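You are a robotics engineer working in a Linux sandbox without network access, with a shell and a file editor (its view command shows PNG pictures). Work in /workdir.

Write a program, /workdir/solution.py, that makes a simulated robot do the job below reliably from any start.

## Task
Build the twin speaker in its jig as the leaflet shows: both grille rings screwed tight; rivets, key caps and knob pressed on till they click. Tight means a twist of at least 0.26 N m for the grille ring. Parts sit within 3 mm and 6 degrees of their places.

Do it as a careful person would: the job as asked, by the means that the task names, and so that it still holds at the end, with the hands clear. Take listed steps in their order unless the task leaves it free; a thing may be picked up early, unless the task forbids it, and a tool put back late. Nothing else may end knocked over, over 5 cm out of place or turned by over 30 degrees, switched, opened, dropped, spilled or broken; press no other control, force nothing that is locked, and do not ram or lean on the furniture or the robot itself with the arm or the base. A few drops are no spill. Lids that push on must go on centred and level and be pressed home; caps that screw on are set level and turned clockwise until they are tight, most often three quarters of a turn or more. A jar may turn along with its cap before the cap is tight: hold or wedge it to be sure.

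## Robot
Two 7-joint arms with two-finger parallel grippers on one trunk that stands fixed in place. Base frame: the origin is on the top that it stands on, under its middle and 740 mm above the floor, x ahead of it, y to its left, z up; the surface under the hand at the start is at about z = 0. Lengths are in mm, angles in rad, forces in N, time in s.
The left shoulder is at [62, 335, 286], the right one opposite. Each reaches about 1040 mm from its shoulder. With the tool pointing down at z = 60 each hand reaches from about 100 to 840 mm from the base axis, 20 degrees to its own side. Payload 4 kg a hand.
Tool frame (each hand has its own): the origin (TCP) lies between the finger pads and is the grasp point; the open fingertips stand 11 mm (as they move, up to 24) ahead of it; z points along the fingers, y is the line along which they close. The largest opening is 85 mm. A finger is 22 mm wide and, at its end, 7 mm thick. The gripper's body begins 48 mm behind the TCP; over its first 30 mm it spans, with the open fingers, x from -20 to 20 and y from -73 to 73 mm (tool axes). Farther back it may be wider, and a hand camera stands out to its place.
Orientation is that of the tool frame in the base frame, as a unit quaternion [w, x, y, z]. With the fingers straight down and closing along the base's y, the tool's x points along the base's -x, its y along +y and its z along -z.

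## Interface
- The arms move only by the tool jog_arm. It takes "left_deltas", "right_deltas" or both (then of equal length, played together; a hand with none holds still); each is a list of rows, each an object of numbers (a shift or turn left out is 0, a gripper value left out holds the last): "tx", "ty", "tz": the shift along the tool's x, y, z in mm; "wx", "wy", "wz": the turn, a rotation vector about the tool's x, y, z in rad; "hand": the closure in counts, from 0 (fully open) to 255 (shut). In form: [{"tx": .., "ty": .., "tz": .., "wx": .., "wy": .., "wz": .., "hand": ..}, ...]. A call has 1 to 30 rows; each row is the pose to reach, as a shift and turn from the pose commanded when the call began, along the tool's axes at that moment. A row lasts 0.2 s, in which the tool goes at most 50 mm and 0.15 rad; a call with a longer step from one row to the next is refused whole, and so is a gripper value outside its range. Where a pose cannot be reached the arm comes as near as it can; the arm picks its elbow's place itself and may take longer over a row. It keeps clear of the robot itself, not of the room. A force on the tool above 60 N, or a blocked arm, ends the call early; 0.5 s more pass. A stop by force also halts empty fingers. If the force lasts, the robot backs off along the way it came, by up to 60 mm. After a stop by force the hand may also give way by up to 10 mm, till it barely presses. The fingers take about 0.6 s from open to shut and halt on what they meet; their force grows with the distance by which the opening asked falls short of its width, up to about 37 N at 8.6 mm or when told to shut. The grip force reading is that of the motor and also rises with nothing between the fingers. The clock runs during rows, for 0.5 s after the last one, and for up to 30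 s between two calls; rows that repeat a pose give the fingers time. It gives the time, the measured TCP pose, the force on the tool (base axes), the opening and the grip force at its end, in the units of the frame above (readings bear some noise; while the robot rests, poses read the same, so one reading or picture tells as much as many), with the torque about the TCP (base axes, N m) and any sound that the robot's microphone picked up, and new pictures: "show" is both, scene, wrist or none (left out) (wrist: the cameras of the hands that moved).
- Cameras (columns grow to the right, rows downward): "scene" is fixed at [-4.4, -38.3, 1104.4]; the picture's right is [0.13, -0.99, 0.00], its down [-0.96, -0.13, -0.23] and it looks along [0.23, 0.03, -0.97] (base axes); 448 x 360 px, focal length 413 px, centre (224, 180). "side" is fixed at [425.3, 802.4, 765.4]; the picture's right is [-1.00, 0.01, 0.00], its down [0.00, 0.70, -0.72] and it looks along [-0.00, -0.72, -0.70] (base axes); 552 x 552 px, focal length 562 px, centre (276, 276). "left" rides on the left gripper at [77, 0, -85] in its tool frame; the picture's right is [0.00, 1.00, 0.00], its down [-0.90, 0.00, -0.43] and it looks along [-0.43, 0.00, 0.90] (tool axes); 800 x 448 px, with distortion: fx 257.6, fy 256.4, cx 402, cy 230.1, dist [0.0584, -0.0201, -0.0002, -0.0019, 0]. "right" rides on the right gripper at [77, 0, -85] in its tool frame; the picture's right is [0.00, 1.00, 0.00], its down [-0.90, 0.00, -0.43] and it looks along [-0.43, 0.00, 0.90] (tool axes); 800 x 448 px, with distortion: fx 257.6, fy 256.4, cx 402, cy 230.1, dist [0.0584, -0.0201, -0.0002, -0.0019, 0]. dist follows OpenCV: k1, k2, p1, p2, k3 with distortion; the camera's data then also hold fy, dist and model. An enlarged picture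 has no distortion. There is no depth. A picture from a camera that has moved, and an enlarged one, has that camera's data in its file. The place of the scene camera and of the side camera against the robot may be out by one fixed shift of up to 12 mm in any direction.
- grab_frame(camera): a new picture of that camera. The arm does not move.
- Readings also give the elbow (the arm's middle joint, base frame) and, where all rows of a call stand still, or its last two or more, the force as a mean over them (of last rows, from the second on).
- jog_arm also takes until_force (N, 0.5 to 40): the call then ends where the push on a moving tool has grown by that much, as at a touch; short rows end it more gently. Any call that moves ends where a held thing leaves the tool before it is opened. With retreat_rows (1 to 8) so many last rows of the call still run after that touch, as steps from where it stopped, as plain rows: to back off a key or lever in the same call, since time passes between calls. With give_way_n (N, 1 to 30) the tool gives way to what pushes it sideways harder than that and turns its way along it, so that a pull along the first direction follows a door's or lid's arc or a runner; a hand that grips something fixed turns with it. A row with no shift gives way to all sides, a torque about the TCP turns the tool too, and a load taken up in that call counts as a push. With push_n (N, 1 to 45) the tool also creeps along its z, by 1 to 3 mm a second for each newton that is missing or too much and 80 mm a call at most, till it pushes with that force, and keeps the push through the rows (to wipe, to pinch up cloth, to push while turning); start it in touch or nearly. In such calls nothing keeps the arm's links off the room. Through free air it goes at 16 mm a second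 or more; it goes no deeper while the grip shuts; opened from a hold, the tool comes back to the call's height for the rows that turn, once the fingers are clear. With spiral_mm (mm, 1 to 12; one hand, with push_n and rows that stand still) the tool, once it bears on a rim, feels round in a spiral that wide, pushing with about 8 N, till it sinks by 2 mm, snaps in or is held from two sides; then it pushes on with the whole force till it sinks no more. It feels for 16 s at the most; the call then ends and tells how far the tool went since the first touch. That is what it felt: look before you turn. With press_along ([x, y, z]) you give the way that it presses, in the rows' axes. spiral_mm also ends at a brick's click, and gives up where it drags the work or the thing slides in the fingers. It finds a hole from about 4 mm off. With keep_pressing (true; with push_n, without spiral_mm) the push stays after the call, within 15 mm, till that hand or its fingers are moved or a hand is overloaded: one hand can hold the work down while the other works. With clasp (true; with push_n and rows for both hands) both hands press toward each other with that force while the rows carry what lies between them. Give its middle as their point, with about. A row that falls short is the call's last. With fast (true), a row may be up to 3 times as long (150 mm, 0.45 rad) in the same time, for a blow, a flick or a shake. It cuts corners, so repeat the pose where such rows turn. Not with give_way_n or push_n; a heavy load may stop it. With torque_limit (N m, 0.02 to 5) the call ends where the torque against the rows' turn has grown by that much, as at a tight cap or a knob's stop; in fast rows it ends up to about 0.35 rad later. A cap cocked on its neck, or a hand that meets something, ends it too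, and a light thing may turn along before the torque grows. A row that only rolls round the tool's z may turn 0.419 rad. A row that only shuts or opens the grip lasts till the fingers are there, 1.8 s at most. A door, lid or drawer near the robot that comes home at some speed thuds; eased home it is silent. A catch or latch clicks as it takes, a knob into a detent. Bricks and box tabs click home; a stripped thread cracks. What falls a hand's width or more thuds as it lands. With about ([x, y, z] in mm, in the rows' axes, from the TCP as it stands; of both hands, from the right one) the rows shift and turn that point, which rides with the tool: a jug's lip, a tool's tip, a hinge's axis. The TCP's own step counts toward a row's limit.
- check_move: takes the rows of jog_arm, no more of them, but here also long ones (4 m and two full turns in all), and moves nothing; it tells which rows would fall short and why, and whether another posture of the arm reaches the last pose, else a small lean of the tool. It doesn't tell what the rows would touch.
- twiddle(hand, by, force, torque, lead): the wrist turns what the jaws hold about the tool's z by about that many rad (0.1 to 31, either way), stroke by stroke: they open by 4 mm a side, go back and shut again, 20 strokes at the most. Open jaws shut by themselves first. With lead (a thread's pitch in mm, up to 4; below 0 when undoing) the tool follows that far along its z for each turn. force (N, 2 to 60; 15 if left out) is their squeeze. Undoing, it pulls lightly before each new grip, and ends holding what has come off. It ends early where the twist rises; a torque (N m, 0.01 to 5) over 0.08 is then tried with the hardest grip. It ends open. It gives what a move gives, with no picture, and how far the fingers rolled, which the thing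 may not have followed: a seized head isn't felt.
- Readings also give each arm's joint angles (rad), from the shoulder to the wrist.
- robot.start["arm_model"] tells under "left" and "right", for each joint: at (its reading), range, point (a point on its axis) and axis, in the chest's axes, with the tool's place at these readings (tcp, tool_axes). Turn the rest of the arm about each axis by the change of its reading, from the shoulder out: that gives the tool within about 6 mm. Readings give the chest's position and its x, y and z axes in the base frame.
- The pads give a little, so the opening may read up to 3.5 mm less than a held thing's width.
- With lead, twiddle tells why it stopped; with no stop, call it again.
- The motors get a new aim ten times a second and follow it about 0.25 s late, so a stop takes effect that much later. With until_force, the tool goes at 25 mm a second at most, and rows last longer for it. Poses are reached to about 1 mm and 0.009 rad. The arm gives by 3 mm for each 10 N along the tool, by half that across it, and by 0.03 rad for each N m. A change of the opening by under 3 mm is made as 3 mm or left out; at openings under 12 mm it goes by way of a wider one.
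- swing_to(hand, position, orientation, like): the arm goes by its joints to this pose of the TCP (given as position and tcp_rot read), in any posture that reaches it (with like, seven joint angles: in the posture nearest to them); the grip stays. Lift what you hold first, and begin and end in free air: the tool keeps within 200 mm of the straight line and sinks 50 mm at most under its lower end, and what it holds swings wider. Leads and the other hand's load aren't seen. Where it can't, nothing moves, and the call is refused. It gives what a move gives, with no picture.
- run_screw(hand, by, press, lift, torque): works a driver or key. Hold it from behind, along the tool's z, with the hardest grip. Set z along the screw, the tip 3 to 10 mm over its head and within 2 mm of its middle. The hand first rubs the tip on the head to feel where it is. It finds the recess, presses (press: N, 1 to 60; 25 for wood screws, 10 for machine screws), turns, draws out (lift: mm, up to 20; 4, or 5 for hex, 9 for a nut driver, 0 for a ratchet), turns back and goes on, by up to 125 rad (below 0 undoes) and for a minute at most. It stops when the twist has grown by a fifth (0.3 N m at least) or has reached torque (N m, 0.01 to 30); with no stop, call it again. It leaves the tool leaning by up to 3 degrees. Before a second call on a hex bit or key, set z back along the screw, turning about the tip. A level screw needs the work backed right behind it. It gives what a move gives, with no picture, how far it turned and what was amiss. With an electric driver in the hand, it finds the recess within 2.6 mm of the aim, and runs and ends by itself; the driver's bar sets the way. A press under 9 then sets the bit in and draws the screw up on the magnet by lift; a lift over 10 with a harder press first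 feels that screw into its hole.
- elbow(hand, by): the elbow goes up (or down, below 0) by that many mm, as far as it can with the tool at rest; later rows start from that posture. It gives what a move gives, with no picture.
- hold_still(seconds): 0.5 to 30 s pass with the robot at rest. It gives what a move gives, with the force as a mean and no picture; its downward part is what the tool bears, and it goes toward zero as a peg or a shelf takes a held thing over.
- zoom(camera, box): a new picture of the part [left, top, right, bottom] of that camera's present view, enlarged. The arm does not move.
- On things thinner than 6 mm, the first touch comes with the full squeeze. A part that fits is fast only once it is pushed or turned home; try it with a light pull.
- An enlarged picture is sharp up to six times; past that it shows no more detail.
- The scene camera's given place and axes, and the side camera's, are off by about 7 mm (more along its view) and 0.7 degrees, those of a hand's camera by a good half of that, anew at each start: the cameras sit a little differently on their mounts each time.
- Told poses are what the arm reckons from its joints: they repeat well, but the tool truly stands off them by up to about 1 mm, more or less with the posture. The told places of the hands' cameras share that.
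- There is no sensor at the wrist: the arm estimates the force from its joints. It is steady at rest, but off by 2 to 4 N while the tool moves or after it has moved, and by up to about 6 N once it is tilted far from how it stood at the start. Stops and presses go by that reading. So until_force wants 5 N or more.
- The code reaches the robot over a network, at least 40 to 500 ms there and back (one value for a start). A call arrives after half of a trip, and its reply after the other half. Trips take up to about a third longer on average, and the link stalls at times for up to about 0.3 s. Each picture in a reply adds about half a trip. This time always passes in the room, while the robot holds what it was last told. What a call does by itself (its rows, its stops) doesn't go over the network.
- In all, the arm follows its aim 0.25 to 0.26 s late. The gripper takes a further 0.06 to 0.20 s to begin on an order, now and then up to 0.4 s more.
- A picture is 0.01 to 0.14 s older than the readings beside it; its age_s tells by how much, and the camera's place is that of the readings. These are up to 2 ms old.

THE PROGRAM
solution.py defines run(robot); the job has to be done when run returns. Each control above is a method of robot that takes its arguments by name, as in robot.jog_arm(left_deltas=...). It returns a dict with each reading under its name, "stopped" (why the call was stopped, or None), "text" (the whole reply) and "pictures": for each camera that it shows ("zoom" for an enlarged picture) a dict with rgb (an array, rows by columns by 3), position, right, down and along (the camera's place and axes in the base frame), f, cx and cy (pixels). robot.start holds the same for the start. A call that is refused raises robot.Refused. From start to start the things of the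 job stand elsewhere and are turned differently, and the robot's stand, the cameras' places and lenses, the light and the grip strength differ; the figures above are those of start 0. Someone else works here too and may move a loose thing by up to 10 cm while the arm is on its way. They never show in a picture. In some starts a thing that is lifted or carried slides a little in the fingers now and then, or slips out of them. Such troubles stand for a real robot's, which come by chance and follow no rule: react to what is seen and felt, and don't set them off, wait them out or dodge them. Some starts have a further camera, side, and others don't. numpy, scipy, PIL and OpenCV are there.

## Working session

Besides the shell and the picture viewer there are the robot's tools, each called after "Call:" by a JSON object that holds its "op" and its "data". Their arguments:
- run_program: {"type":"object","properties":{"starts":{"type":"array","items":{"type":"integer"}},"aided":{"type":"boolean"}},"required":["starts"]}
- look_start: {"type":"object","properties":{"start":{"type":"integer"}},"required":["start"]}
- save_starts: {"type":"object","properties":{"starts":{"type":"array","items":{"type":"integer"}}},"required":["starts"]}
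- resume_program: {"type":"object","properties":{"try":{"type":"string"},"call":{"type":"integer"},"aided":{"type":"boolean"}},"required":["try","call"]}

Start 0 reads:
clock: 0.0
left_position: [454.6, 71.0, 255.9]
left_tcp_rot: [0.0, 0.0, 1.0, 0.0]
left_contact_force: [0.0, 0.0, 0.0]
left_torque: [0.0, 0.0, 0.0]
left_width: 85.2
left_finger_force: 0.0
left_joint angles: [0.314, 0.464, -0.407, 1.466, 0.187, 1.25, 2.4]
left_elbow: [239.1, 278.0, 663.0]
right_position: [471.1, -270.0, 269.7]
right_tcp_rot: [0.0, 0.001, 1.0, 0.0]
right_contact_force: [0.0, 0.0, 0.0]
right_torque: [0.0, 0.0, 0.0]
right_width: 85.2
right_finger_force: 0.0
right_joint angles: [-0.665, 0.696, -1.428, 1.607, 0.693, 1.45, 2.321]
right_elbow: [262.2, -501.8, 613.0]
chest position: [-0.2, 0.2, 285.9]
chest axes: [[1.0, -0.0002, 0.0], [0.0002, 1.0, 0.0], [0.0, 0.0, 1.0]]
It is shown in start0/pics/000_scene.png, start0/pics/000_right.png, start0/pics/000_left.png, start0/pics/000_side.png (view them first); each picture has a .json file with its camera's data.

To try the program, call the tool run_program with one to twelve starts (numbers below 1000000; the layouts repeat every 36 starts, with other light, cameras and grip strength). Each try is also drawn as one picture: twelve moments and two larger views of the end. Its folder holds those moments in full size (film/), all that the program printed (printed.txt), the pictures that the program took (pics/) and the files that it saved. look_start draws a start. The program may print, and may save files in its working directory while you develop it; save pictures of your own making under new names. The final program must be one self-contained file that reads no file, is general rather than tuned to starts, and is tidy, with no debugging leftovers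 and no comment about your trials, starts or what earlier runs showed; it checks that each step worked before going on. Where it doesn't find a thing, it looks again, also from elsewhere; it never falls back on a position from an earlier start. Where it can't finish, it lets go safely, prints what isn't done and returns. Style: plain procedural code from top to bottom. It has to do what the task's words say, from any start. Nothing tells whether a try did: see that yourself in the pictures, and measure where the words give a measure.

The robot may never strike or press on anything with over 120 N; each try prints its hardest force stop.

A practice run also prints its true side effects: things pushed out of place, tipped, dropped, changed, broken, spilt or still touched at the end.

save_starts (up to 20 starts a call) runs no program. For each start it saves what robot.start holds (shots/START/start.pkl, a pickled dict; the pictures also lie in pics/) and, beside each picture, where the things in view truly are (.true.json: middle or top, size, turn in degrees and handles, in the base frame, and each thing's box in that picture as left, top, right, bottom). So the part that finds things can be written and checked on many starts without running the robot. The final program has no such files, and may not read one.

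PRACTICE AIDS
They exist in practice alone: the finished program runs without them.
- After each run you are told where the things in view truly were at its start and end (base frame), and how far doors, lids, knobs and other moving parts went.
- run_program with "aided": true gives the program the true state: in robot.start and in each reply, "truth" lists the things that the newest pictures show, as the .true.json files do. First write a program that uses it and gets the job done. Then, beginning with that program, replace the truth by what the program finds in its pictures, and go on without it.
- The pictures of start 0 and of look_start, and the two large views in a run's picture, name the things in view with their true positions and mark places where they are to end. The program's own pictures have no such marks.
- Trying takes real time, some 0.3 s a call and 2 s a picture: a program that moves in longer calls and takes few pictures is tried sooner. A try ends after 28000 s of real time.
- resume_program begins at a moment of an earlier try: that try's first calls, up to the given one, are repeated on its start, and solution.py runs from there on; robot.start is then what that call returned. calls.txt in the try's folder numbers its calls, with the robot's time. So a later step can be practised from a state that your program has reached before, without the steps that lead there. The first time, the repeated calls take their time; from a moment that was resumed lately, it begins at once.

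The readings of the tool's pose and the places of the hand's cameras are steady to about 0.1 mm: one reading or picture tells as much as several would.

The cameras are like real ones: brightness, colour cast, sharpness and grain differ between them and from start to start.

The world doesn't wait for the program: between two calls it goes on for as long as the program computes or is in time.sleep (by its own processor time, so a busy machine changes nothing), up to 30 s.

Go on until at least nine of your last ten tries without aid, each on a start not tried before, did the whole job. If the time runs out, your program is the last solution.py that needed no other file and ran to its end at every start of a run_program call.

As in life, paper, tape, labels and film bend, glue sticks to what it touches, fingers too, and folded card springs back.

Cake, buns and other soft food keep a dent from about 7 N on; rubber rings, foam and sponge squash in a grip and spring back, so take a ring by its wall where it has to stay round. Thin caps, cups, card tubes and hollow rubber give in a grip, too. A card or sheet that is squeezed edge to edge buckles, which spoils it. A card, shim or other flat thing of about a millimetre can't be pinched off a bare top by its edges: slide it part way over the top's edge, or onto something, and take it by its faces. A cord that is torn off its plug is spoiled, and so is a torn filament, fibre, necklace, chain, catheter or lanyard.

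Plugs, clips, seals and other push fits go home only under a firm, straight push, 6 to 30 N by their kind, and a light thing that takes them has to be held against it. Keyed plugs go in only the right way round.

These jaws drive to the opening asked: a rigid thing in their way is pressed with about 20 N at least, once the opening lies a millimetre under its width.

```bash
cd /workdir; ls -laR . | head -60; for f in start0/pics/*.json; do echo $f; cat $f; echo; done; nproc; free -g; python3 --version
```

```text
.:
total 16
drwxr-xr-x  4 agent agent 4096 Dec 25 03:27 .
drwxr-xr-x 22 root  root  4096 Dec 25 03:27 ..
drwxr-xr-x  2 agent agent 4096 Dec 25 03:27 pics
drwxr-xr-x  3 agent agent 4096 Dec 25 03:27 start0

./pics:
total 8
drwxr-xr-x 2 agent agent 4096 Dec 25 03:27 .
drwxr-xr-x 4 agent agent 4096 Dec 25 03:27 ..

./start0:
total 12
drwxr-xr-x 3 agent agent 4096 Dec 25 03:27 .
drwxr-xr-x 4 agent agent 4096 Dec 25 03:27 ..
drwxr-xr-x 2 agent agent 4096 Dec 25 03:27 pics

./start0/pics:
total 1752
drwxr-xr-x 2 agent agent   4096 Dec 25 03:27 .
drwxr-xr-x 3 agent agent   4096 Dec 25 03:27 ..
-rw-r--r-- 1 agent agent    269 Jan  1  1970 000_left.json
-rw-r--r-- 1 agent agent 520630 Jan  1  1970 000_left.png
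-rw-r--r-- 1 agent agent    270 Jan  1  1970 000_right.json
-rw-r--r-- 1 agent agent 543819 Jan  1  1970 000_right.png
-rw-r--r-- 1 agent agent    192 Jan  1  1970 000_scene.json
-rw-r--r-- 1 agent agent 237507 Jan  1  1970 000_scene.png
-rw-r--r-- 1 agent agent    192 Jan  1  1970 000_side.json
-rw-r--r-- 1 agent agent 462628 Jan  1  1970 000_side.png
start0/pics/000_left.json
{"position": [378.5, 71.4, 340.4], "right": [0.0013, 1.0, 0.0], "down": [0.9026, -0.0012, 0.4305], "along": [0.4305, -0.0006, -0.9026], "f": 257.6, "cx": 402.0, "cy": 230.1, "fy": 256.4, "dist": [0.0584, -0.0201, -0.0002, -0.0019, 0], "model": "radial", "age_s": 0.025}
start0/pics/000_right.json
{"position": [393.9, -269.6, 354.7], "right": [0.0024, 1.0, 0.0011], "down": [0.9028, -0.0026, 0.4301], "along": [0.4301, 0.0, -0.9028], "f": 257.6, "cx": 402.0, "cy": 230.1, "fy": 256.4, "dist": [0.0584, -0.0201, -0.0002, -0.0019, 0], "model": "radial", "age_s": 0.053}
start0/pics/000_scene.json
{"position": [-4.4, -38.3, 1104.4], "right": [0.1306, -0.9914, 0.0], "down": [-0.965, -0.1271, -0.2294], "along": [0.2275, 0.03, -0.9733], "f": 413.0, "cx": 224.0, "cy": 180.0, "age_s": 0.058}
start0/pics/000_side.json
{"position": [425.3, 802.4, 765.4], "right": [-1.0, 0.0065, 0.0], "down": [0.0045, 0.6953, -0.7187], "along": [-0.0046, -0.7187, -0.6953], "f": 562.0, "cx": 276.0, "cy": 276.0, "age_s": 0.053}
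2
               total        used        free      shared  buff/cache   available
Mem:               3           0           3           0           0           3
Swap:              0           0           0
Python 3.13.15
```

View /workdir/start0/pics/000_scene.png

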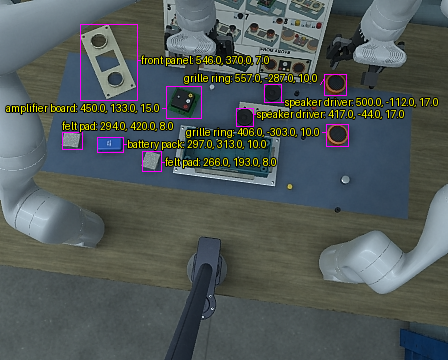

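View /workdir/start0/pics/000_right.png

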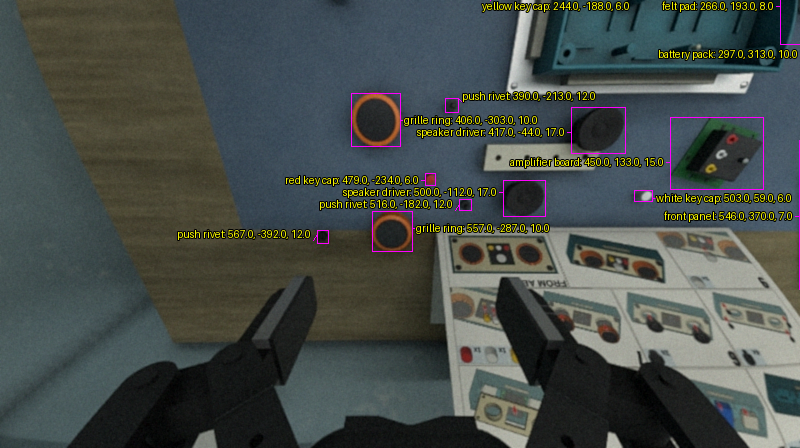

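View /workdir/start0/pics/000_left.png

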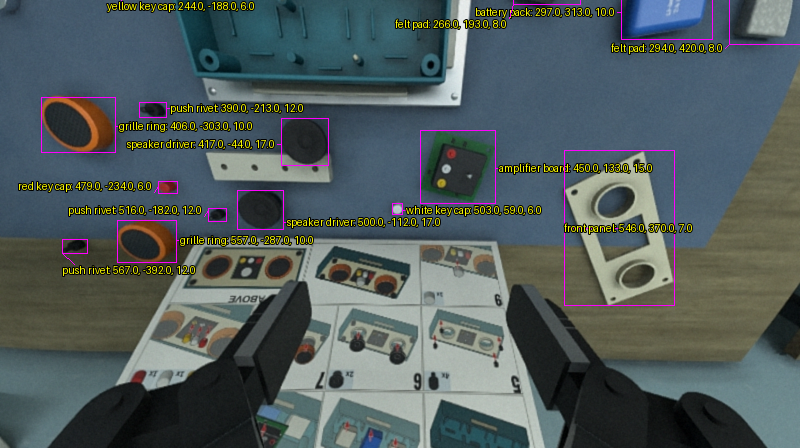

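View /workdir/start0/pics/000_side.png

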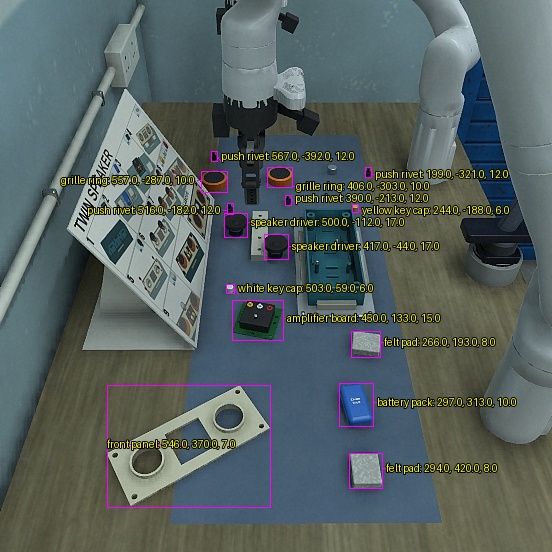

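Call:
{"op": "save_starts", "data": {"starts": [0,1,2,3,4,5,6,7,8,9,10,11,12,13,14,15,16,17,18,19]}}

```text
shots/0: start.pkl, pics/000_scene.true.json, pics/000_right.true.json, pics/000_left.true.json, pics/000_side.true.json
shots/1: start.pkl, pics/000_scene.true.json, pics/000_right.true.json, pics/000_left.true.json, pics/000_side.true.json
shots/2: start.pkl, pics/000_scene.true.json, pics/000_right.true.json, pics/000_left.true.json, pics/000_side.true.json
shots/3: start.pkl, pics/000_scene.true.json, pics/000_right.true.json, pics/000_left.true.json, pics/000_side.true.json
shots/4: start.pkl, pics/000_scene.true.json, pics/000_right.true.json, pics/000_left.true.json, pics/000_side.true.json
shots/5: start.pkl, pics/000_scene.true.json, pics/000_right.true.json, pics/000_left.true.json, pics/000_side.true.json
shots/6: start.pkl, pics/000_scene.true.json, pics/000_right.true.json, pics/000_left.true.json, pics/000_side.true.json
shots/7: start.pkl, pics/000_scene.true.json, pics/000_right.true.json, pics/000_left.true.json, pics/000_side.true.json
shots/8: start.pkl, pics/000_scene.true.json, pics/000_right.true.json, pics/000_left.true.json, pics/000_side.true.json
shots/9: start.pkl, pics/000_scene.true.json, pics/000_right.true.json, pics/000_left.true.json, pics/000_side.true.json
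shots/10: start.pkl, pics/000_scene.true.json, pics/000_right.true.json, pics/000_left.true.json, pics/000_side.true.json
shots/11: start.pkl, pics/000_scene.true.json, pics/000_right.true.json, pics/000_left.true.json, pics/000_side.true.json
shots/12: start.pkl, pics/000_scene.true.json, pics/000_right.true.json, pics/000_left.true.json, pics/000_side.true.json
shots/13: start.pkl, 
shots/14: start.pkl, pics/000_scene.true.json, pics/000_right.true.json, pics/000_left.true.json, pics/000_side.true.json
shots/15: start.pkl, pics/000_scene.true.json, pics/000_right.true.json, pics/000_left.true.json, pics/000_side.true.json
shots/16: start.pkl, pics/000_scene.true.json, pics/000_right.true.json, pics/000_left.true.json, pics/000_side.true.json
shots/17: start.pkl, pics/000_scene.true.json, pics/000_right.true.json, pics/000_left.true.json, pics/000_side.true.json
shots/18: start.pkl, pics/000_scene.true.json, pics/000_right.true.json, pics/000_left.true.json, pics/000_side.true.json
shots/19: start.pkl, pics/000_scene.true.json, pics/000_right.true.json, pics/000_left.true.json, pics/000_side.true.json
```

```bash
cd /workdir; ls -R shots/0 shots/13; for f in shots/0/pics/*.true.json; do echo $f; cat $f; echo; done; python3 -c "
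import pickle
d=pickle.load(open('shots/0/start.pkl','rb'))
for k,v in d.items():
    if k=='pictures':
        for c,p in v.items(): print(c,{a:(b if a!='rgb' else b.shape) for a,b in p.items()})
    else: print(k,repr(v))
"; pip list 2>/dev/null
```

```text
shots/0:
pics
start.pkl

shots/0/pics:
000_left.json
000_left.png
000_left.true.json
000_right.json
000_right.png
000_right.true.json
000_scene.json
000_scene.png
000_scene.true.json
000_side.json
000_side.png
000_side.true.json

shots/13:
pics
start.pkl

shots/13/pics:
000_left.json
000_left.png
000_right.json
000_right.png
000_scene.json
000_scene.png
000_side.json
000_side.png
shots/0/pics/000_left.true.json
{"time_s": 0.0, "things": [{"name": "battery pack", "centre": [297.0, 313.0, 10.0], "size": [38.0, 68.0, 19.0], "yaw": -171.0, "tilt": 0, "foot_top_z": [0.0, 19.0], "box": [621, -24, 712, 39]}, {"name": "felt pad", "centre": [266.0, 193.0, 8.0], "size": [40.0, 46.0, 16.0], "yaw": -100.0, "tilt": 0, "foot_top_z": [0.0, 16.0], "box": [513, -77, 580, 4]}, {"name": "felt pad", "centre": [294.0, 420.0, 8.0], "size": [40.0, 46.0, 16.0], "yaw": -179.0, "tilt": 0, "foot_top_z": [0.0, 16.0], "box": [729, -19, 803, 44]}, {"name": "amplifier board", "centre": [450.0, 133.0, 15.0], "size": [74.0, 74.0, 29.0], "yaw": -14.0, "tilt": 0, "foot_top_z": [0.0, 29.0], "box": [420, 130, 495, 203]}, {"name": "front panel", "centre": [546.0, 370.0, 7.0], "size": [221.0, 91.0, 13.0], "yaw": 32.0, "tilt": 0, "foot_top_z": [0.0, 13.0], "box": [564, 150, 674, 305]}, {"name": "speaker driver", "centre": [417.0, -44.0, 17.0], "size": [48.0, 48.0, 33.0], "yaw": -75.0, "tilt": 1, "foot_top_z": [0.0, 34.0], "box": [281, 118, 328, 165]}, {"name": "speaker driver", "centre": [500.0, -112.0, 17.0], "size": [48.0, 48.0, 33.0], "yaw": -98.0, "tilt":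 0, "foot_top_z": [0.0, 33.0], "box": [237, 190, 283, 229]}, {"name": "grille ring", "centre": [557.0, -287.0, 10.0], "size": [58.0, 58.0, 20.0], "yaw": -39.0, "tilt": 0, "foot_top_z": [0.0, 20.0], "box": [117, 220, 176, 262]}, {"name": "grille ring", "centre": [406.0, -303.0, 10.0], "size": [58.0, 58.0, 20.0], "yaw": -127.0, "tilt": 0, "foot_top_z": [0.0, 20.0], "box": [41, 97, 115, 152]}, {"name": "push rivet", "centre": [390.0, -213.0, 12.0], "size": [14.0, 14.0, 23.0], "yaw": -45.0, "tilt": 180, "foot_top_z": [0.0, 23.0], "box": [139, 102, 166, 117]}, {"name": "push rivet", "centre": [516.0, -182.0, 12.0], "size": [14.0, 14.0, 23.0], "yaw": -54.0, "tilt": 180, "foot_top_z": [0.0, 23.0], "box": [208, 208, 226, 221]}, {"name": "push rivet", "centre": [567.0, -392.0, 12.0], "size": [14.0, 14.0, 23.0], "yaw": -92.0, "tilt": 180, "foot_top_z": [0.0, 23.0], "box": [62, 239, 87, 253]}, {"name": "push rivet", "centre": [199.0, -321.0, 12.0], "size": [14.0, 14.0, 23.0], "yaw": 57.0, "tilt": 180, "foot_top_z": [0.0, 23.0]}, {"name": "red key cap", "centre": [479.0, -234.0, 6.0], "size": [13.0, 13.0, 12.0], "yaw": -27.0, "tilt": 0, "foot_top_z": [0.0, 12.0], "box": [158, 181, 177, 193]}, {"name": "white key cap", "centre": [503.0, 59.0, 6.0], "size": [13.0, 13.0, 12.0], "yaw": 39.0, "tilt": 0, "foot_top_z": [0.0, 12.0], "box": [392, 203, 402, 214]}, {"name": "yellow key cap", "centre": [244.0, -188.0, 6.0], "size": [13.0, 13.0, 12.0], "yaw": -67.0, "tilt": 0, "foot_top_z": [0.0, 12.0], "box": [107, -74, 135, -51]}]}
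shots/0/pics/000_right.true.json
{"time_s": 0.0, "things": [{"name": "battery pack", "centre": [297.0, 313.0, 10.0], "size": [38.0, 68.0, 19.0], "yaw": -171.0, "tilt": 0, "foot_top_z": [0.0, 19.0], "box": [809, 33, 835, 75]}, {"name": "felt pad", "centre": [266.0, 193.0, 8.0], "size": [40.0, 46.0, 16.0], "yaw": -100.0, "tilt": 0, "foot_top_z": [0.0, 16.0], "box": [780, -39, 822, 44]}, {"name": "felt pad", "centre": [294.0, 420.0, 8.0], "size": [40.0, 46.0, 16.0], "yaw": -179.0, "tilt": 0, "foot_top_z": [0.0, 16.0]}, {"name": "amplifier board", "centre": [450.0, 133.0, 15.0], "size": [74.0, 74.0, 29.0], "yaw": -14.0, "tilt": 0, "foot_top_z": [0.0, 29.0], "box": [670, 117, 763, 189]}, {"name": "front panel", "centre": [546.0, 370.0, 7.0], "size": [221.0, 91.0, 13.0], "yaw": 32.0, "tilt": 0, "foot_top_z": [0.0, 13.0], "box": [799, 140, 856, 289]}, {"name": "speaker driver", "centre": [417.0, -44.0, 17.0], "size": [48.0, 48.0, 33.0], "yaw": -75.0, "tilt": 1, "foot_top_z": [0.0, 34.0], "box": [571, 107, 625, 153]}, {"name": "speaker driver", "centre": [500.0, -112.0, 17.0], "size": [48.0, 48.0, 33.0], "yaw": -98.0, "tilt": 0, "foot_top_z": [0.0, 33.0], "box": [503, 180, 545, 216]}, {"name": "grille ring", "centre": [557.0, -287.0, 10.0], "size": [58.0, 58.0, 20.0], "yaw": -39.0, "tilt": 0, "foot_top_z": [0.0, 20.0], "box": [372, 211, 412, 251]}, {"name": "grille ring", "centre": [406.0, -303.0, 10.0], "size": [58.0, 58.0, 20.0], "yaw": -127.0, "tilt": 0, "foot_top_z": [0.0, 20.0], "box": [351, 93, 400, 146]}, {"name": "push rivet", "centre": [390.0, -213.0, 12.0], "size": [14.0, 14.0, 23.0], "yaw": -45.0, "tilt": 180, "foot_top_z": [0.0, 23.0], "box": [445, 98, 458, 112]}, {"name": "push rivet", "centre": [516.0, -182.0, 12.0], "size": [14.0, 14.0, 23.0], "yaw": -54.0, "tilt":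 180, "foot_top_z": [0.0, 23.0], "box": [459, 199, 471, 210]}, {"name": "push rivet", "centre": [567.0, -392.0, 12.0], "size": [14.0, 14.0, 23.0], "yaw": -92.0, "tilt": 180, "foot_top_z": [0.0, 23.0], "box": [317, 230, 328, 243]}, {"name": "push rivet", "centre": [199.0, -321.0, 12.0], "size": [14.0, 14.0, 23.0], "yaw": 57.0, "tilt": 180, "foot_top_z": [0.0, 23.0]}, {"name": "red key cap", "centre": [479.0, -234.0, 6.0], "size": [13.0, 13.0, 12.0], "yaw": -27.0, "tilt": 0, "foot_top_z": [0.0, 12.0], "box": [425, 173, 435, 185]}, {"name": "white key cap", "centre": [503.0, 59.0, 6.0], "size": [13.0, 13.0, 12.0], "yaw": 39.0, "tilt": 0, "foot_top_z": [0.0, 12.0], "box": [634, 190, 652, 201]}, {"name": "yellow key cap", "centre": [244.0, -188.0, 6.0], "size": [13.0, 13.0, 12.0], "yaw": -67.0, "tilt": 0, "foot_top_z": [0.0, 12.0], "box": [482, -77, 498, -54]}]}
shots/0/pics/000_scene.true.json
{"time_s": 0.0, "things": [{"name": "battery pack", "centre": [297.0, 313.0, 10.0], "size": [38.0, 68.0, 19.0], "yaw": -171.0, "tilt": 0, "foot_top_z": [0.0, 19.0], "box": [97, 137, 123, 152]}, {"name": "felt pad", "centre": [266.0, 193.0, 8.0], "size": [40.0, 46.0, 16.0], "yaw": -100.0, "tilt": 0, "foot_top_z": [0.0, 16.0], "box": [142, 151, 161, 171]}, {"name": "felt pad", "centre": [294.0, 420.0, 8.0], "size": [40.0, 46.0, 16.0], "yaw": -179.0, "tilt": 0, "foot_top_z": [0.0, 16.0], "box": [62, 132, 82, 149]}, {"name": "amplifier board", "centre": [450.0, 133.0, 15.0], "size": [74.0, 74.0, 29.0], "yaw": -14.0, "tilt": 0, "foot_top_z": [0.0, 29.0], "box": [166, 86, 201, 118]}, {"name": "front panel", "centre": [546.0, 370.0, 7.0], "size": [221.0, 91.0, 13.0], "yaw": 32.0, "tilt": 0, "foot_top_z": [0.0, 13.0], "box": [80, 24, 137, 100]}, {"name": "speaker driver", "centre": [417.0, -44.0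, 17.0], "size": [48.0, 48.0, 33.0], "yaw": -75.0, "tilt": 1, "foot_top_z": [0.0, 34.0], "box": [236, 108, 253, 126]}, {"name": "speaker driver", "centre": [500.0, -112.0, 17.0], "size": [48.0, 48.0, 33.0], "yaw": -98.0, "tilt": 0, "foot_top_z": [0.0, 33.0], "box": [264, 84, 281, 102]}, {"name": "grille ring", "centre": [557.0, -287.0, 10.0], "size": [58.0, 58.0, 20.0], "yaw": -39.0, "tilt": 0, "foot_top_z": [0.0, 20.0], "box": [324, 74, 346, 95]}, {"name": "grille ring", "centre": [406.0, -303.0, 10.0], "size": [58.0, 58.0, 20.0], "yaw": -127.0, "tilt": 0, "foot_top_z": [0.0, 20.0], "box": [326, 124, 348, 146]}, {"name": "push rivet", "centre": [390.0, -213.0, 12.0], "size": [14.0, 14.0, 23.0], "yaw": -45.0, "tilt": 180, "foot_top_z": [0.0, 23.0]}, {"name": "push rivet", "centre": [516.0, -182.0, 12.0], "size": [14.0, 14.0, 23.0], "yaw": -54.0, "tilt": 180, "foot_top_z": [0.0, 23.0]}, {"name": "push rivet", "centre": [567.0, -392.0, 12.0], "size": [14.0, 14.0, 23.0], "yaw": -92.0, "tilt": 180, "foot_top_z": [0.0, 23.0]}, {"name": "push rivet", "centre": [199.0, -321.0, 12.0], "size": [14.0, 14.0, 23.0], "yaw": 57.0, "tilt": 180, "foot_top_z": [0.0, 23.0]}, {"name": "red key cap", "centre": [479.0, -234.0, 6.0], "size": [13.0, 13.0, 12.0], "yaw": -27.0, "tilt": 0, "foot_top_z": [0.0, 12.0]}, {"name": "white key cap", "centre": [503.0, 59.0, 6.0], "size": [13.0, 13.0, 12.0], "yaw": 39.0, "tilt": 0, "foot_top_z": [0.0, 12.0]}, {"name": "yellow key cap", "centre": [244.0, -188.0, 6.0], "size": [13.0, 13.0, 12.0], "yaw": -67.0, "tilt": 0, "foot_top_z": [0.0, 12.0]}]}
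shots/0/pics/000_side.true.json
{"time_s": 0.0, "things": [{"name": "battery pack", "centre": [297.0, 313.0, 10.0], "size": [38.0, 68.0, 19.0], "yaw": -171.0, "tilt": 0, "foot_top_z": [0.0, 19.0], "box": [339, 383, 373, 426]}, {"name": "felt pad", "centre": [266.0, 193.0, 8.0], "size": [40.0, 46.0, 16.0], "yaw": -100.0, "tilt": 0, "foot_top_z": [0.0, 16.0], "box": [351, 331, 380, 357]}, {"name": "felt pad", "centre": [294.0, 420.0, 8.0], "size": [40.0, 46.0, 16.0], "yaw": -179.0, "tilt": 0, "foot_top_z": [0.0, 16.0], "box": [349, 453, 382, 488]}, {"name": "amplifier board", "centre": [450.0, 133.0, 15.0], "size": [74.0, 74.0, 29.0], "yaw": -14.0, "tilt": 0, "foot_top_z": [0.0, 29.0], "box": [232, 300, 283, 340]}, {"name": "front panel", "centre": [546.0, 370.0, 7.0], "size": [221.0, 91.0, 13.0], "yaw": 32.0, "tilt": 0, "foot_top_z": [0.0, 13.0], "box": [107, 385, 270, 507]}, {"name": "speaker driver", "centre": [417.0, -44.0, 17.0], "size": [48.0, 48.0, 33.0], "yaw": -75.0, "tilt": 1, "foot_top_z": [0.0, 34.0], "box": [264, 234, 288, 259]}, {"name": "speaker driver", "centre": [500.0, -112.0, 17.0], "size": [48.0, 48.0, 33.0], "yaw": -98.0, "tilt": 0, "foot_top_z": [0.0, 33.0], "box": [224, 213, 247, 237]}, {"name": "grille ring", "centre": [557.0, -287.0, 10.0], "size": [58.0, 58.0, 20.0], "yaw": -39.0, "tilt": 0, "foot_top_z": [0.0, 20.0], "box": [201, 171, 227, 192]}, {"name": "grille ring", "centre": [406.0, -303.0, 10.0], "size": [58.0, 58.0, 20.0], "yaw": -127.0, "tilt": 0, "foot_top_z": [0.0, 20.0], "box": [267, 167, 292, 187]}, {"name": "push rivet", "centre": [390.0, -213.0, 12.0], "size": [14.0, 14.0, 23.0], "yaw": -45.0, "tilt": 180, "foot_top_z": [0.0, 23.0], "box": [285, 195, 291, 205]}, {"name": "push rivet", "centre": [516.0, -182.0, 12.0], "size": [14.0,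 14.0, 23.0], "yaw": -54.0, "tilt": 180, "foot_top_z": [0.0, 23.0], "box": [227, 203, 233, 214]}, {"name": "push rivet", "centre": [567.0, -392.0, 12.0], "size": [14.0, 14.0, 23.0], "yaw": -92.0, "tilt": 180, "foot_top_z": [0.0, 23.0], "box": [211, 151, 217, 161]}, {"name": "push rivet", "centre": [199.0, -321.0, 12.0], "size": [14.0, 14.0, 23.0], "yaw": 57.0, "tilt": 180, "foot_top_z": [0.0, 23.0], "box": [365, 167, 371, 177]}, {"name": "red key cap", "centre": [479.0, -234.0, 6.0], "size": [13.0, 13.0, 12.0], "yaw": -27.0, "tilt": 0, "foot_top_z": [0.0, 12.0]}, {"name": "white key cap", "centre": [503.0, 59.0, 6.0], "size": [13.0, 13.0, 12.0], "yaw": 39.0, "tilt": 0, "foot_top_z": [0.0, 12.0], "box": [226, 284, 234, 293]}, {"name": "yellow key cap", "centre": [244.0, -188.0, 6.0], "size": [13.0, 13.0, 12.0], "yaw": -67.0, "tilt": 0, "foot_top_z": [0.0, 12.0], "box": [352, 204, 358, 212]}]}
stopped None
text 'clock: 0.0\nleft_position: [454.6, 71.0, 255.9]\nleft_tcp_rot: [0.0, 0.0, 1.0, 0.0]\nleft_contact_force: [0.0, 0.0, 0.0]\nleft_torque: [0.0, 0.0, 0.0]\nleft_width: 85.2\nleft_finger_force: 0.0\nleft_joint angles: [0.314, 0.464, -0.407, 1.466, 0.187, 1.25, 2.4]\nleft_elbow: [239.1, 278.0, 663.0]\nright_position: [471.1, -270.0, 269.7]\nright_tcp_rot: [0.0, 0.001, 1.0, 0.0]\nright_contact_force: [0.0, 0.0, 0.0]\nright_torque: [0.0, 0.0, 0.0]\nright_width: 85.2\nright_finger_force: 0.0\nright_joint angles: [-0.665, 0.696, -1.428, 1.607, 0.693, 1.45, 2.321]\nright_elbow: [262.2, -501.8, 613.0]\nchest position: [-0.2, 0.2, 285.9]\nchest axes: [[1.0, -0.0002, 0.0], [0.0002, 1.0, 0.0], [0.0, 0.0, 1.0]]'
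clock 0.0
left_position [454.6, 71.0, 255.9]
left_tcp_rot [0.0, 0.0, 1.0, 0.0]
left_contact_force [0.0, 0.0, 0.0]
left_torque [0.0, 0.0, 0.0]
left_width 85.2
left_finger_force 0.0
left_joint angles [0.314, 0.464, -0.407, 1.466, 0.187, 1.25, 2.4]
left_elbow [239.1, 278.0, 663.0]
right_position [471.1, -270.0, 269.7]
right_tcp_rot [0.0, 0.001, 1.0, 0.0]
right_contact_force [0.0, 0.0, 0.0]
right_torque [0.0, 0.0, 0.0]
right_width 85.2
right_finger_force 0.0
right_joint angles [-0.665, 0.696, -1.428, 1.607, 0.693, 1.45, 2.321]
right_elbow [262.2, -501.8, 613.0]
chest position [-0.2, 0.2, 285.9]
chest axes [[1.0, -0.0002, 0.0], [0.0002, 1.0, 0.0], [0.0, 0.0, 1.0]]
scene {'position': array([  -4.4,  -38.3, 1104.4]), 'right': array([ 0.1306, -0.9914,  0.    ]), 'down': array([-0.965 , -0.1271, -0.2294]), 'along': array([ 0.2275,  0.03  , -0.9733]), 'f': 413.0, 'cx': 224.0, 'cy': 180.0, 'age_s': 0.058, 'rgb': (360, 448, 3)}
right {'position': array([ 393.9, -269.6,  354.7]), 'right': array([0.0024, 1.    , 0.0011]), 'down': array([ 0.9028, -0.0026,  0.4301]), 'along': array([ 0.4301,  0.    , -0.9028]), 'f': 257.6, 'cx': 402.0, 'cy': 230.1, 'fy': 256.4, 'dist': array([ 0.0584, -0.0201, -0.0002, -0.0019,  0.    ]), 'model': 'radial', 'age_s': 0.053, 'rgb': (448, 800, 3)}
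left {'position': array([378.5,  71.4, 340.4]), 'right': array([0.0013, 1.    , 0.    ]), 'down': array([ 0.9026, -0.0012,  0.4305]), 'along': array([ 4.305e-01, -6.000e-04, -9.026e-01]), 'f': 257.6, 'cx': 402.0, 'cy': 230.1, 'fy': 256.4, 'dist': array([ 0.0584, -0.0201, -0.0002, -0.0019,  0.    ]), 'model': 'radial', 'age_s': 0.025, 'rgb': (448, 800, 3)}
side {'position': array([425.3, 802.4, 765.4]), 'right': array([-1.    ,  0.0065,  0.    ]), 'down': array([ 0.0045,  0.6953, -0.7187]), 'along': array([-0.0046, -0.7187, -0.6953]), 'f': 562.0, 'cx': 276.0, 'cy': 276.0, 'age_s': 0.053, 'rgb': (552, 552, 3)}
arm_model {'left': {'at': [0.31433, 0.46373, -0.40719, 1.46608, 0.18762, 1.25, 2.39913], 'range': [[-3.05433, 3.05433], [-2.19911, 2.19911], [-3.05433, 3.05433], [0.03491, 2.53073], [-3.05433, 3.05433], [-2.04204, 2.04204], [-3.05433, 3.05433]], 'point': [[60.0, 330.0, -128.3], [61.7, 335.1, 0.0], [153.1, 312.1, 188.2], [238.6, 278.1, 377.5], [380.5, 139.5, 313.0], [454.5, 71.5, 279.6], [454.4, 71.3, 112.2]], 'axis': [[0.0, 0.0, -1.0], [0.3092, 0.951, 0.0], [0.4253, -0.1383, 0.8944], [0.6207, 0.7638, -0.1771], [0.6995, -0.6415, -0.3149], [0.6759, 0.737, -0.0001], [0.0003, -0.0004, -1.0]], 'slides': [False, False, False, False, False, False, False], 'tcp': [454.4, 71.2, -29.9], 'tool_axes': [[-1.0, -0.0002, -0.0002], [-0.0002, 1.0, -0.0004], [0.0003, -0.0004, -1.0]]}, 'right': {'at': [-0.66462, 0.69604, -1.42698, 1.60727, 0.6929, 1.45054, 2.32199], 'range': [[-3.05433, 3.05433], [-2.19911, 2.19911], [-3.05433, 3.05433], [0.03491, 2.53073], [-3.05433, 3.05433], [-2.04204, 2.04204], [-3.05433, 3.05433]], 'point': [[60.0, -330.0, -128.3], [56.7, -334.2, 0.0], [158.9, -422.4, 161.5], [261.8, -501.9, 327.0], [400.0, -347.1, 306.1], [471.7, -270.2, 293.4], [471.5, -270.0, 125.9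]], 'axis': [[0.0, 0.0, 1.0], [0.6168, 0.7871, 0.0], [-0.5046, 0.3955, -0.7674], [-0.5094, 0.5813, 0.6345], [-0.6782, -0.725, 0.1198], [-0.7302, 0.6832, 0.0005], [0.0002, -0.0005, 1.0]], 'slides': [False, False, False, False, False, False, False], 'tcp': [471.5, -269.9, -16.1], 'tool_axes': [[-1.0, 0.0009, 0.0002], [0.0009, 1.0, 0.0005], [-0.0002, 0.0005, -1.0]]}}
```

Call:
{"op": "save_starts", "data": {"starts": [20,21,22,23,24,25,26,27,28,29,30,31,32,33,34,35]}}

```text
shots/20: start.pkl, pics/000_scene.true.json, pics/000_right.true.json, pics/000_left.true.json, pics/000_side.true.json
shots/21: start.pkl, pics/000_scene.true.json, pics/000_right.true.json, pics/000_left.true.json, pics/000_side.true.json
shots/22: start.pkl, pics/000_scene.true.json, pics/000_right.true.json, pics/000_left.true.json, pics/000_side.true.json
shots/23: start.pkl, pics/000_scene.true.json, pics/000_right.true.json, pics/000_left.true.json, pics/000_side.true.json
shots/24: start.pkl, pics/000_scene.true.json, pics/000_right.true.json, pics/000_left.true.json, pics/000_side.true.json
shots/25: start.pkl, pics/000_scene.true.json, pics/000_right.true.json, pics/000_left.true.json, pics/000_side.true.json
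shots/26: start.pkl, pics/000_scene.true.json, pics/000_right.true.json, pics/000_left.true.json, pics/000_side.true.json
shots/27: start.pkl, pics/000_scene.true.json, pics/000_right.true.json, pics/000_left.true.json, pics/000_side.true.json
shots/28: start.pkl, pics/000_scene.true.json, pics/000_right.true.json, pics/000_left.true.json, pics/000_side.true.json
shots/29: start.pkl, pics/000_scene.true.json, pics/000_right.true.json, pics/000_left.true.json, pics/000_side.true.json
shots/30: start.pkl, pics/000_scene.true.json, pics/000_right.true.json, pics/000_left.true.json, pics/000_side.true.json
shots/31: start.pkl, pics/000_scene.true.json, pics/000_right.true.json, pics/000_left.true.json, pics/000_side.true.json
shots/32: start.pkl, pics/000_scene.true.json, pics/000_right.true.json, pics/000_left.true.json, pics/000_side.true.json
shots/33: start.pkl, pics/000_scene.true.json, pics/000_right.true.json, pics/000_left.true.json, pics/000_side.true.json
shots/34: start.pkl, pics/000_scene.true.json, pics/000_right.true.json, pics/000_left.true.json, pics/000_side.true.json
shots/35: start.pkl, pics/000_scene.true.json, pics/000_right.true.json, pics/000_left.true.json, pics/000_side.true.json
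```

```bash
cd /workdir; mkdir -p v; python3 -c "
from PIL import Image
im=Image.open('shots/0/pics/000_scene.png').resize((448*3,360*3),Image.LANCZOS); im.save('v/a.png')
ims=[Image.open(f'shots/{i}/pics/000_scene.png').crop((0,0,448,280)) for i in range(36)]
for k in range(3):
    M=Image.new('RGB',(448*3,280*4))
    for j in range(12): M.paste(ims[k*12+j],((j%3)*448,(j//3)*280))
    M.save(f'v/m{k}.png')
"; python3 -c "import cv2,scipy,numpy,PIL;print(cv2.__version__,scipy.__version__,numpy.__version__,PIL.__version__)"; python3 -c "import matplotlib" ; python3 -c "import sklearn"; python3 -c "import torch"; python3 -c "import numba"; which gcc g++ cc
```

```text
4.12.0 1.16.1 2.3.5 12.3.0Traceback (most recent call last):
  File "<string>", line 1, in <module>
    import matplotlib
ModuleNotFoundError: No module named 'matplotlib'
Traceback (most recent call last):
  File "<string>", line 1, in <module>
    import sklearn
ModuleNotFoundError: No module named 'sklearn'
Traceback (most recent call last):
  File "<string>", line 1, in <module>
    import torch
ModuleNotFoundError: No module named 'torch'
Traceback (most recent call last):
  File "<string>", line 1, in <module>
    import numba
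ModuleNotFoundError: No module named 'numba'
which: no gcc in (/usr/local/sbin:/usr/local/bin:/usr/sbin:/usr/bin:/sbin:/bin)
which: no g++ in (/usr/local/sbin:/usr/local/bin:/usr/sbin:/usr/bin:/sbin:/bin)
which: no cc in (/usr/local/sbin:/usr/local/bin:/usr/sbin:/usr/bin:/sbin:/bin)
```

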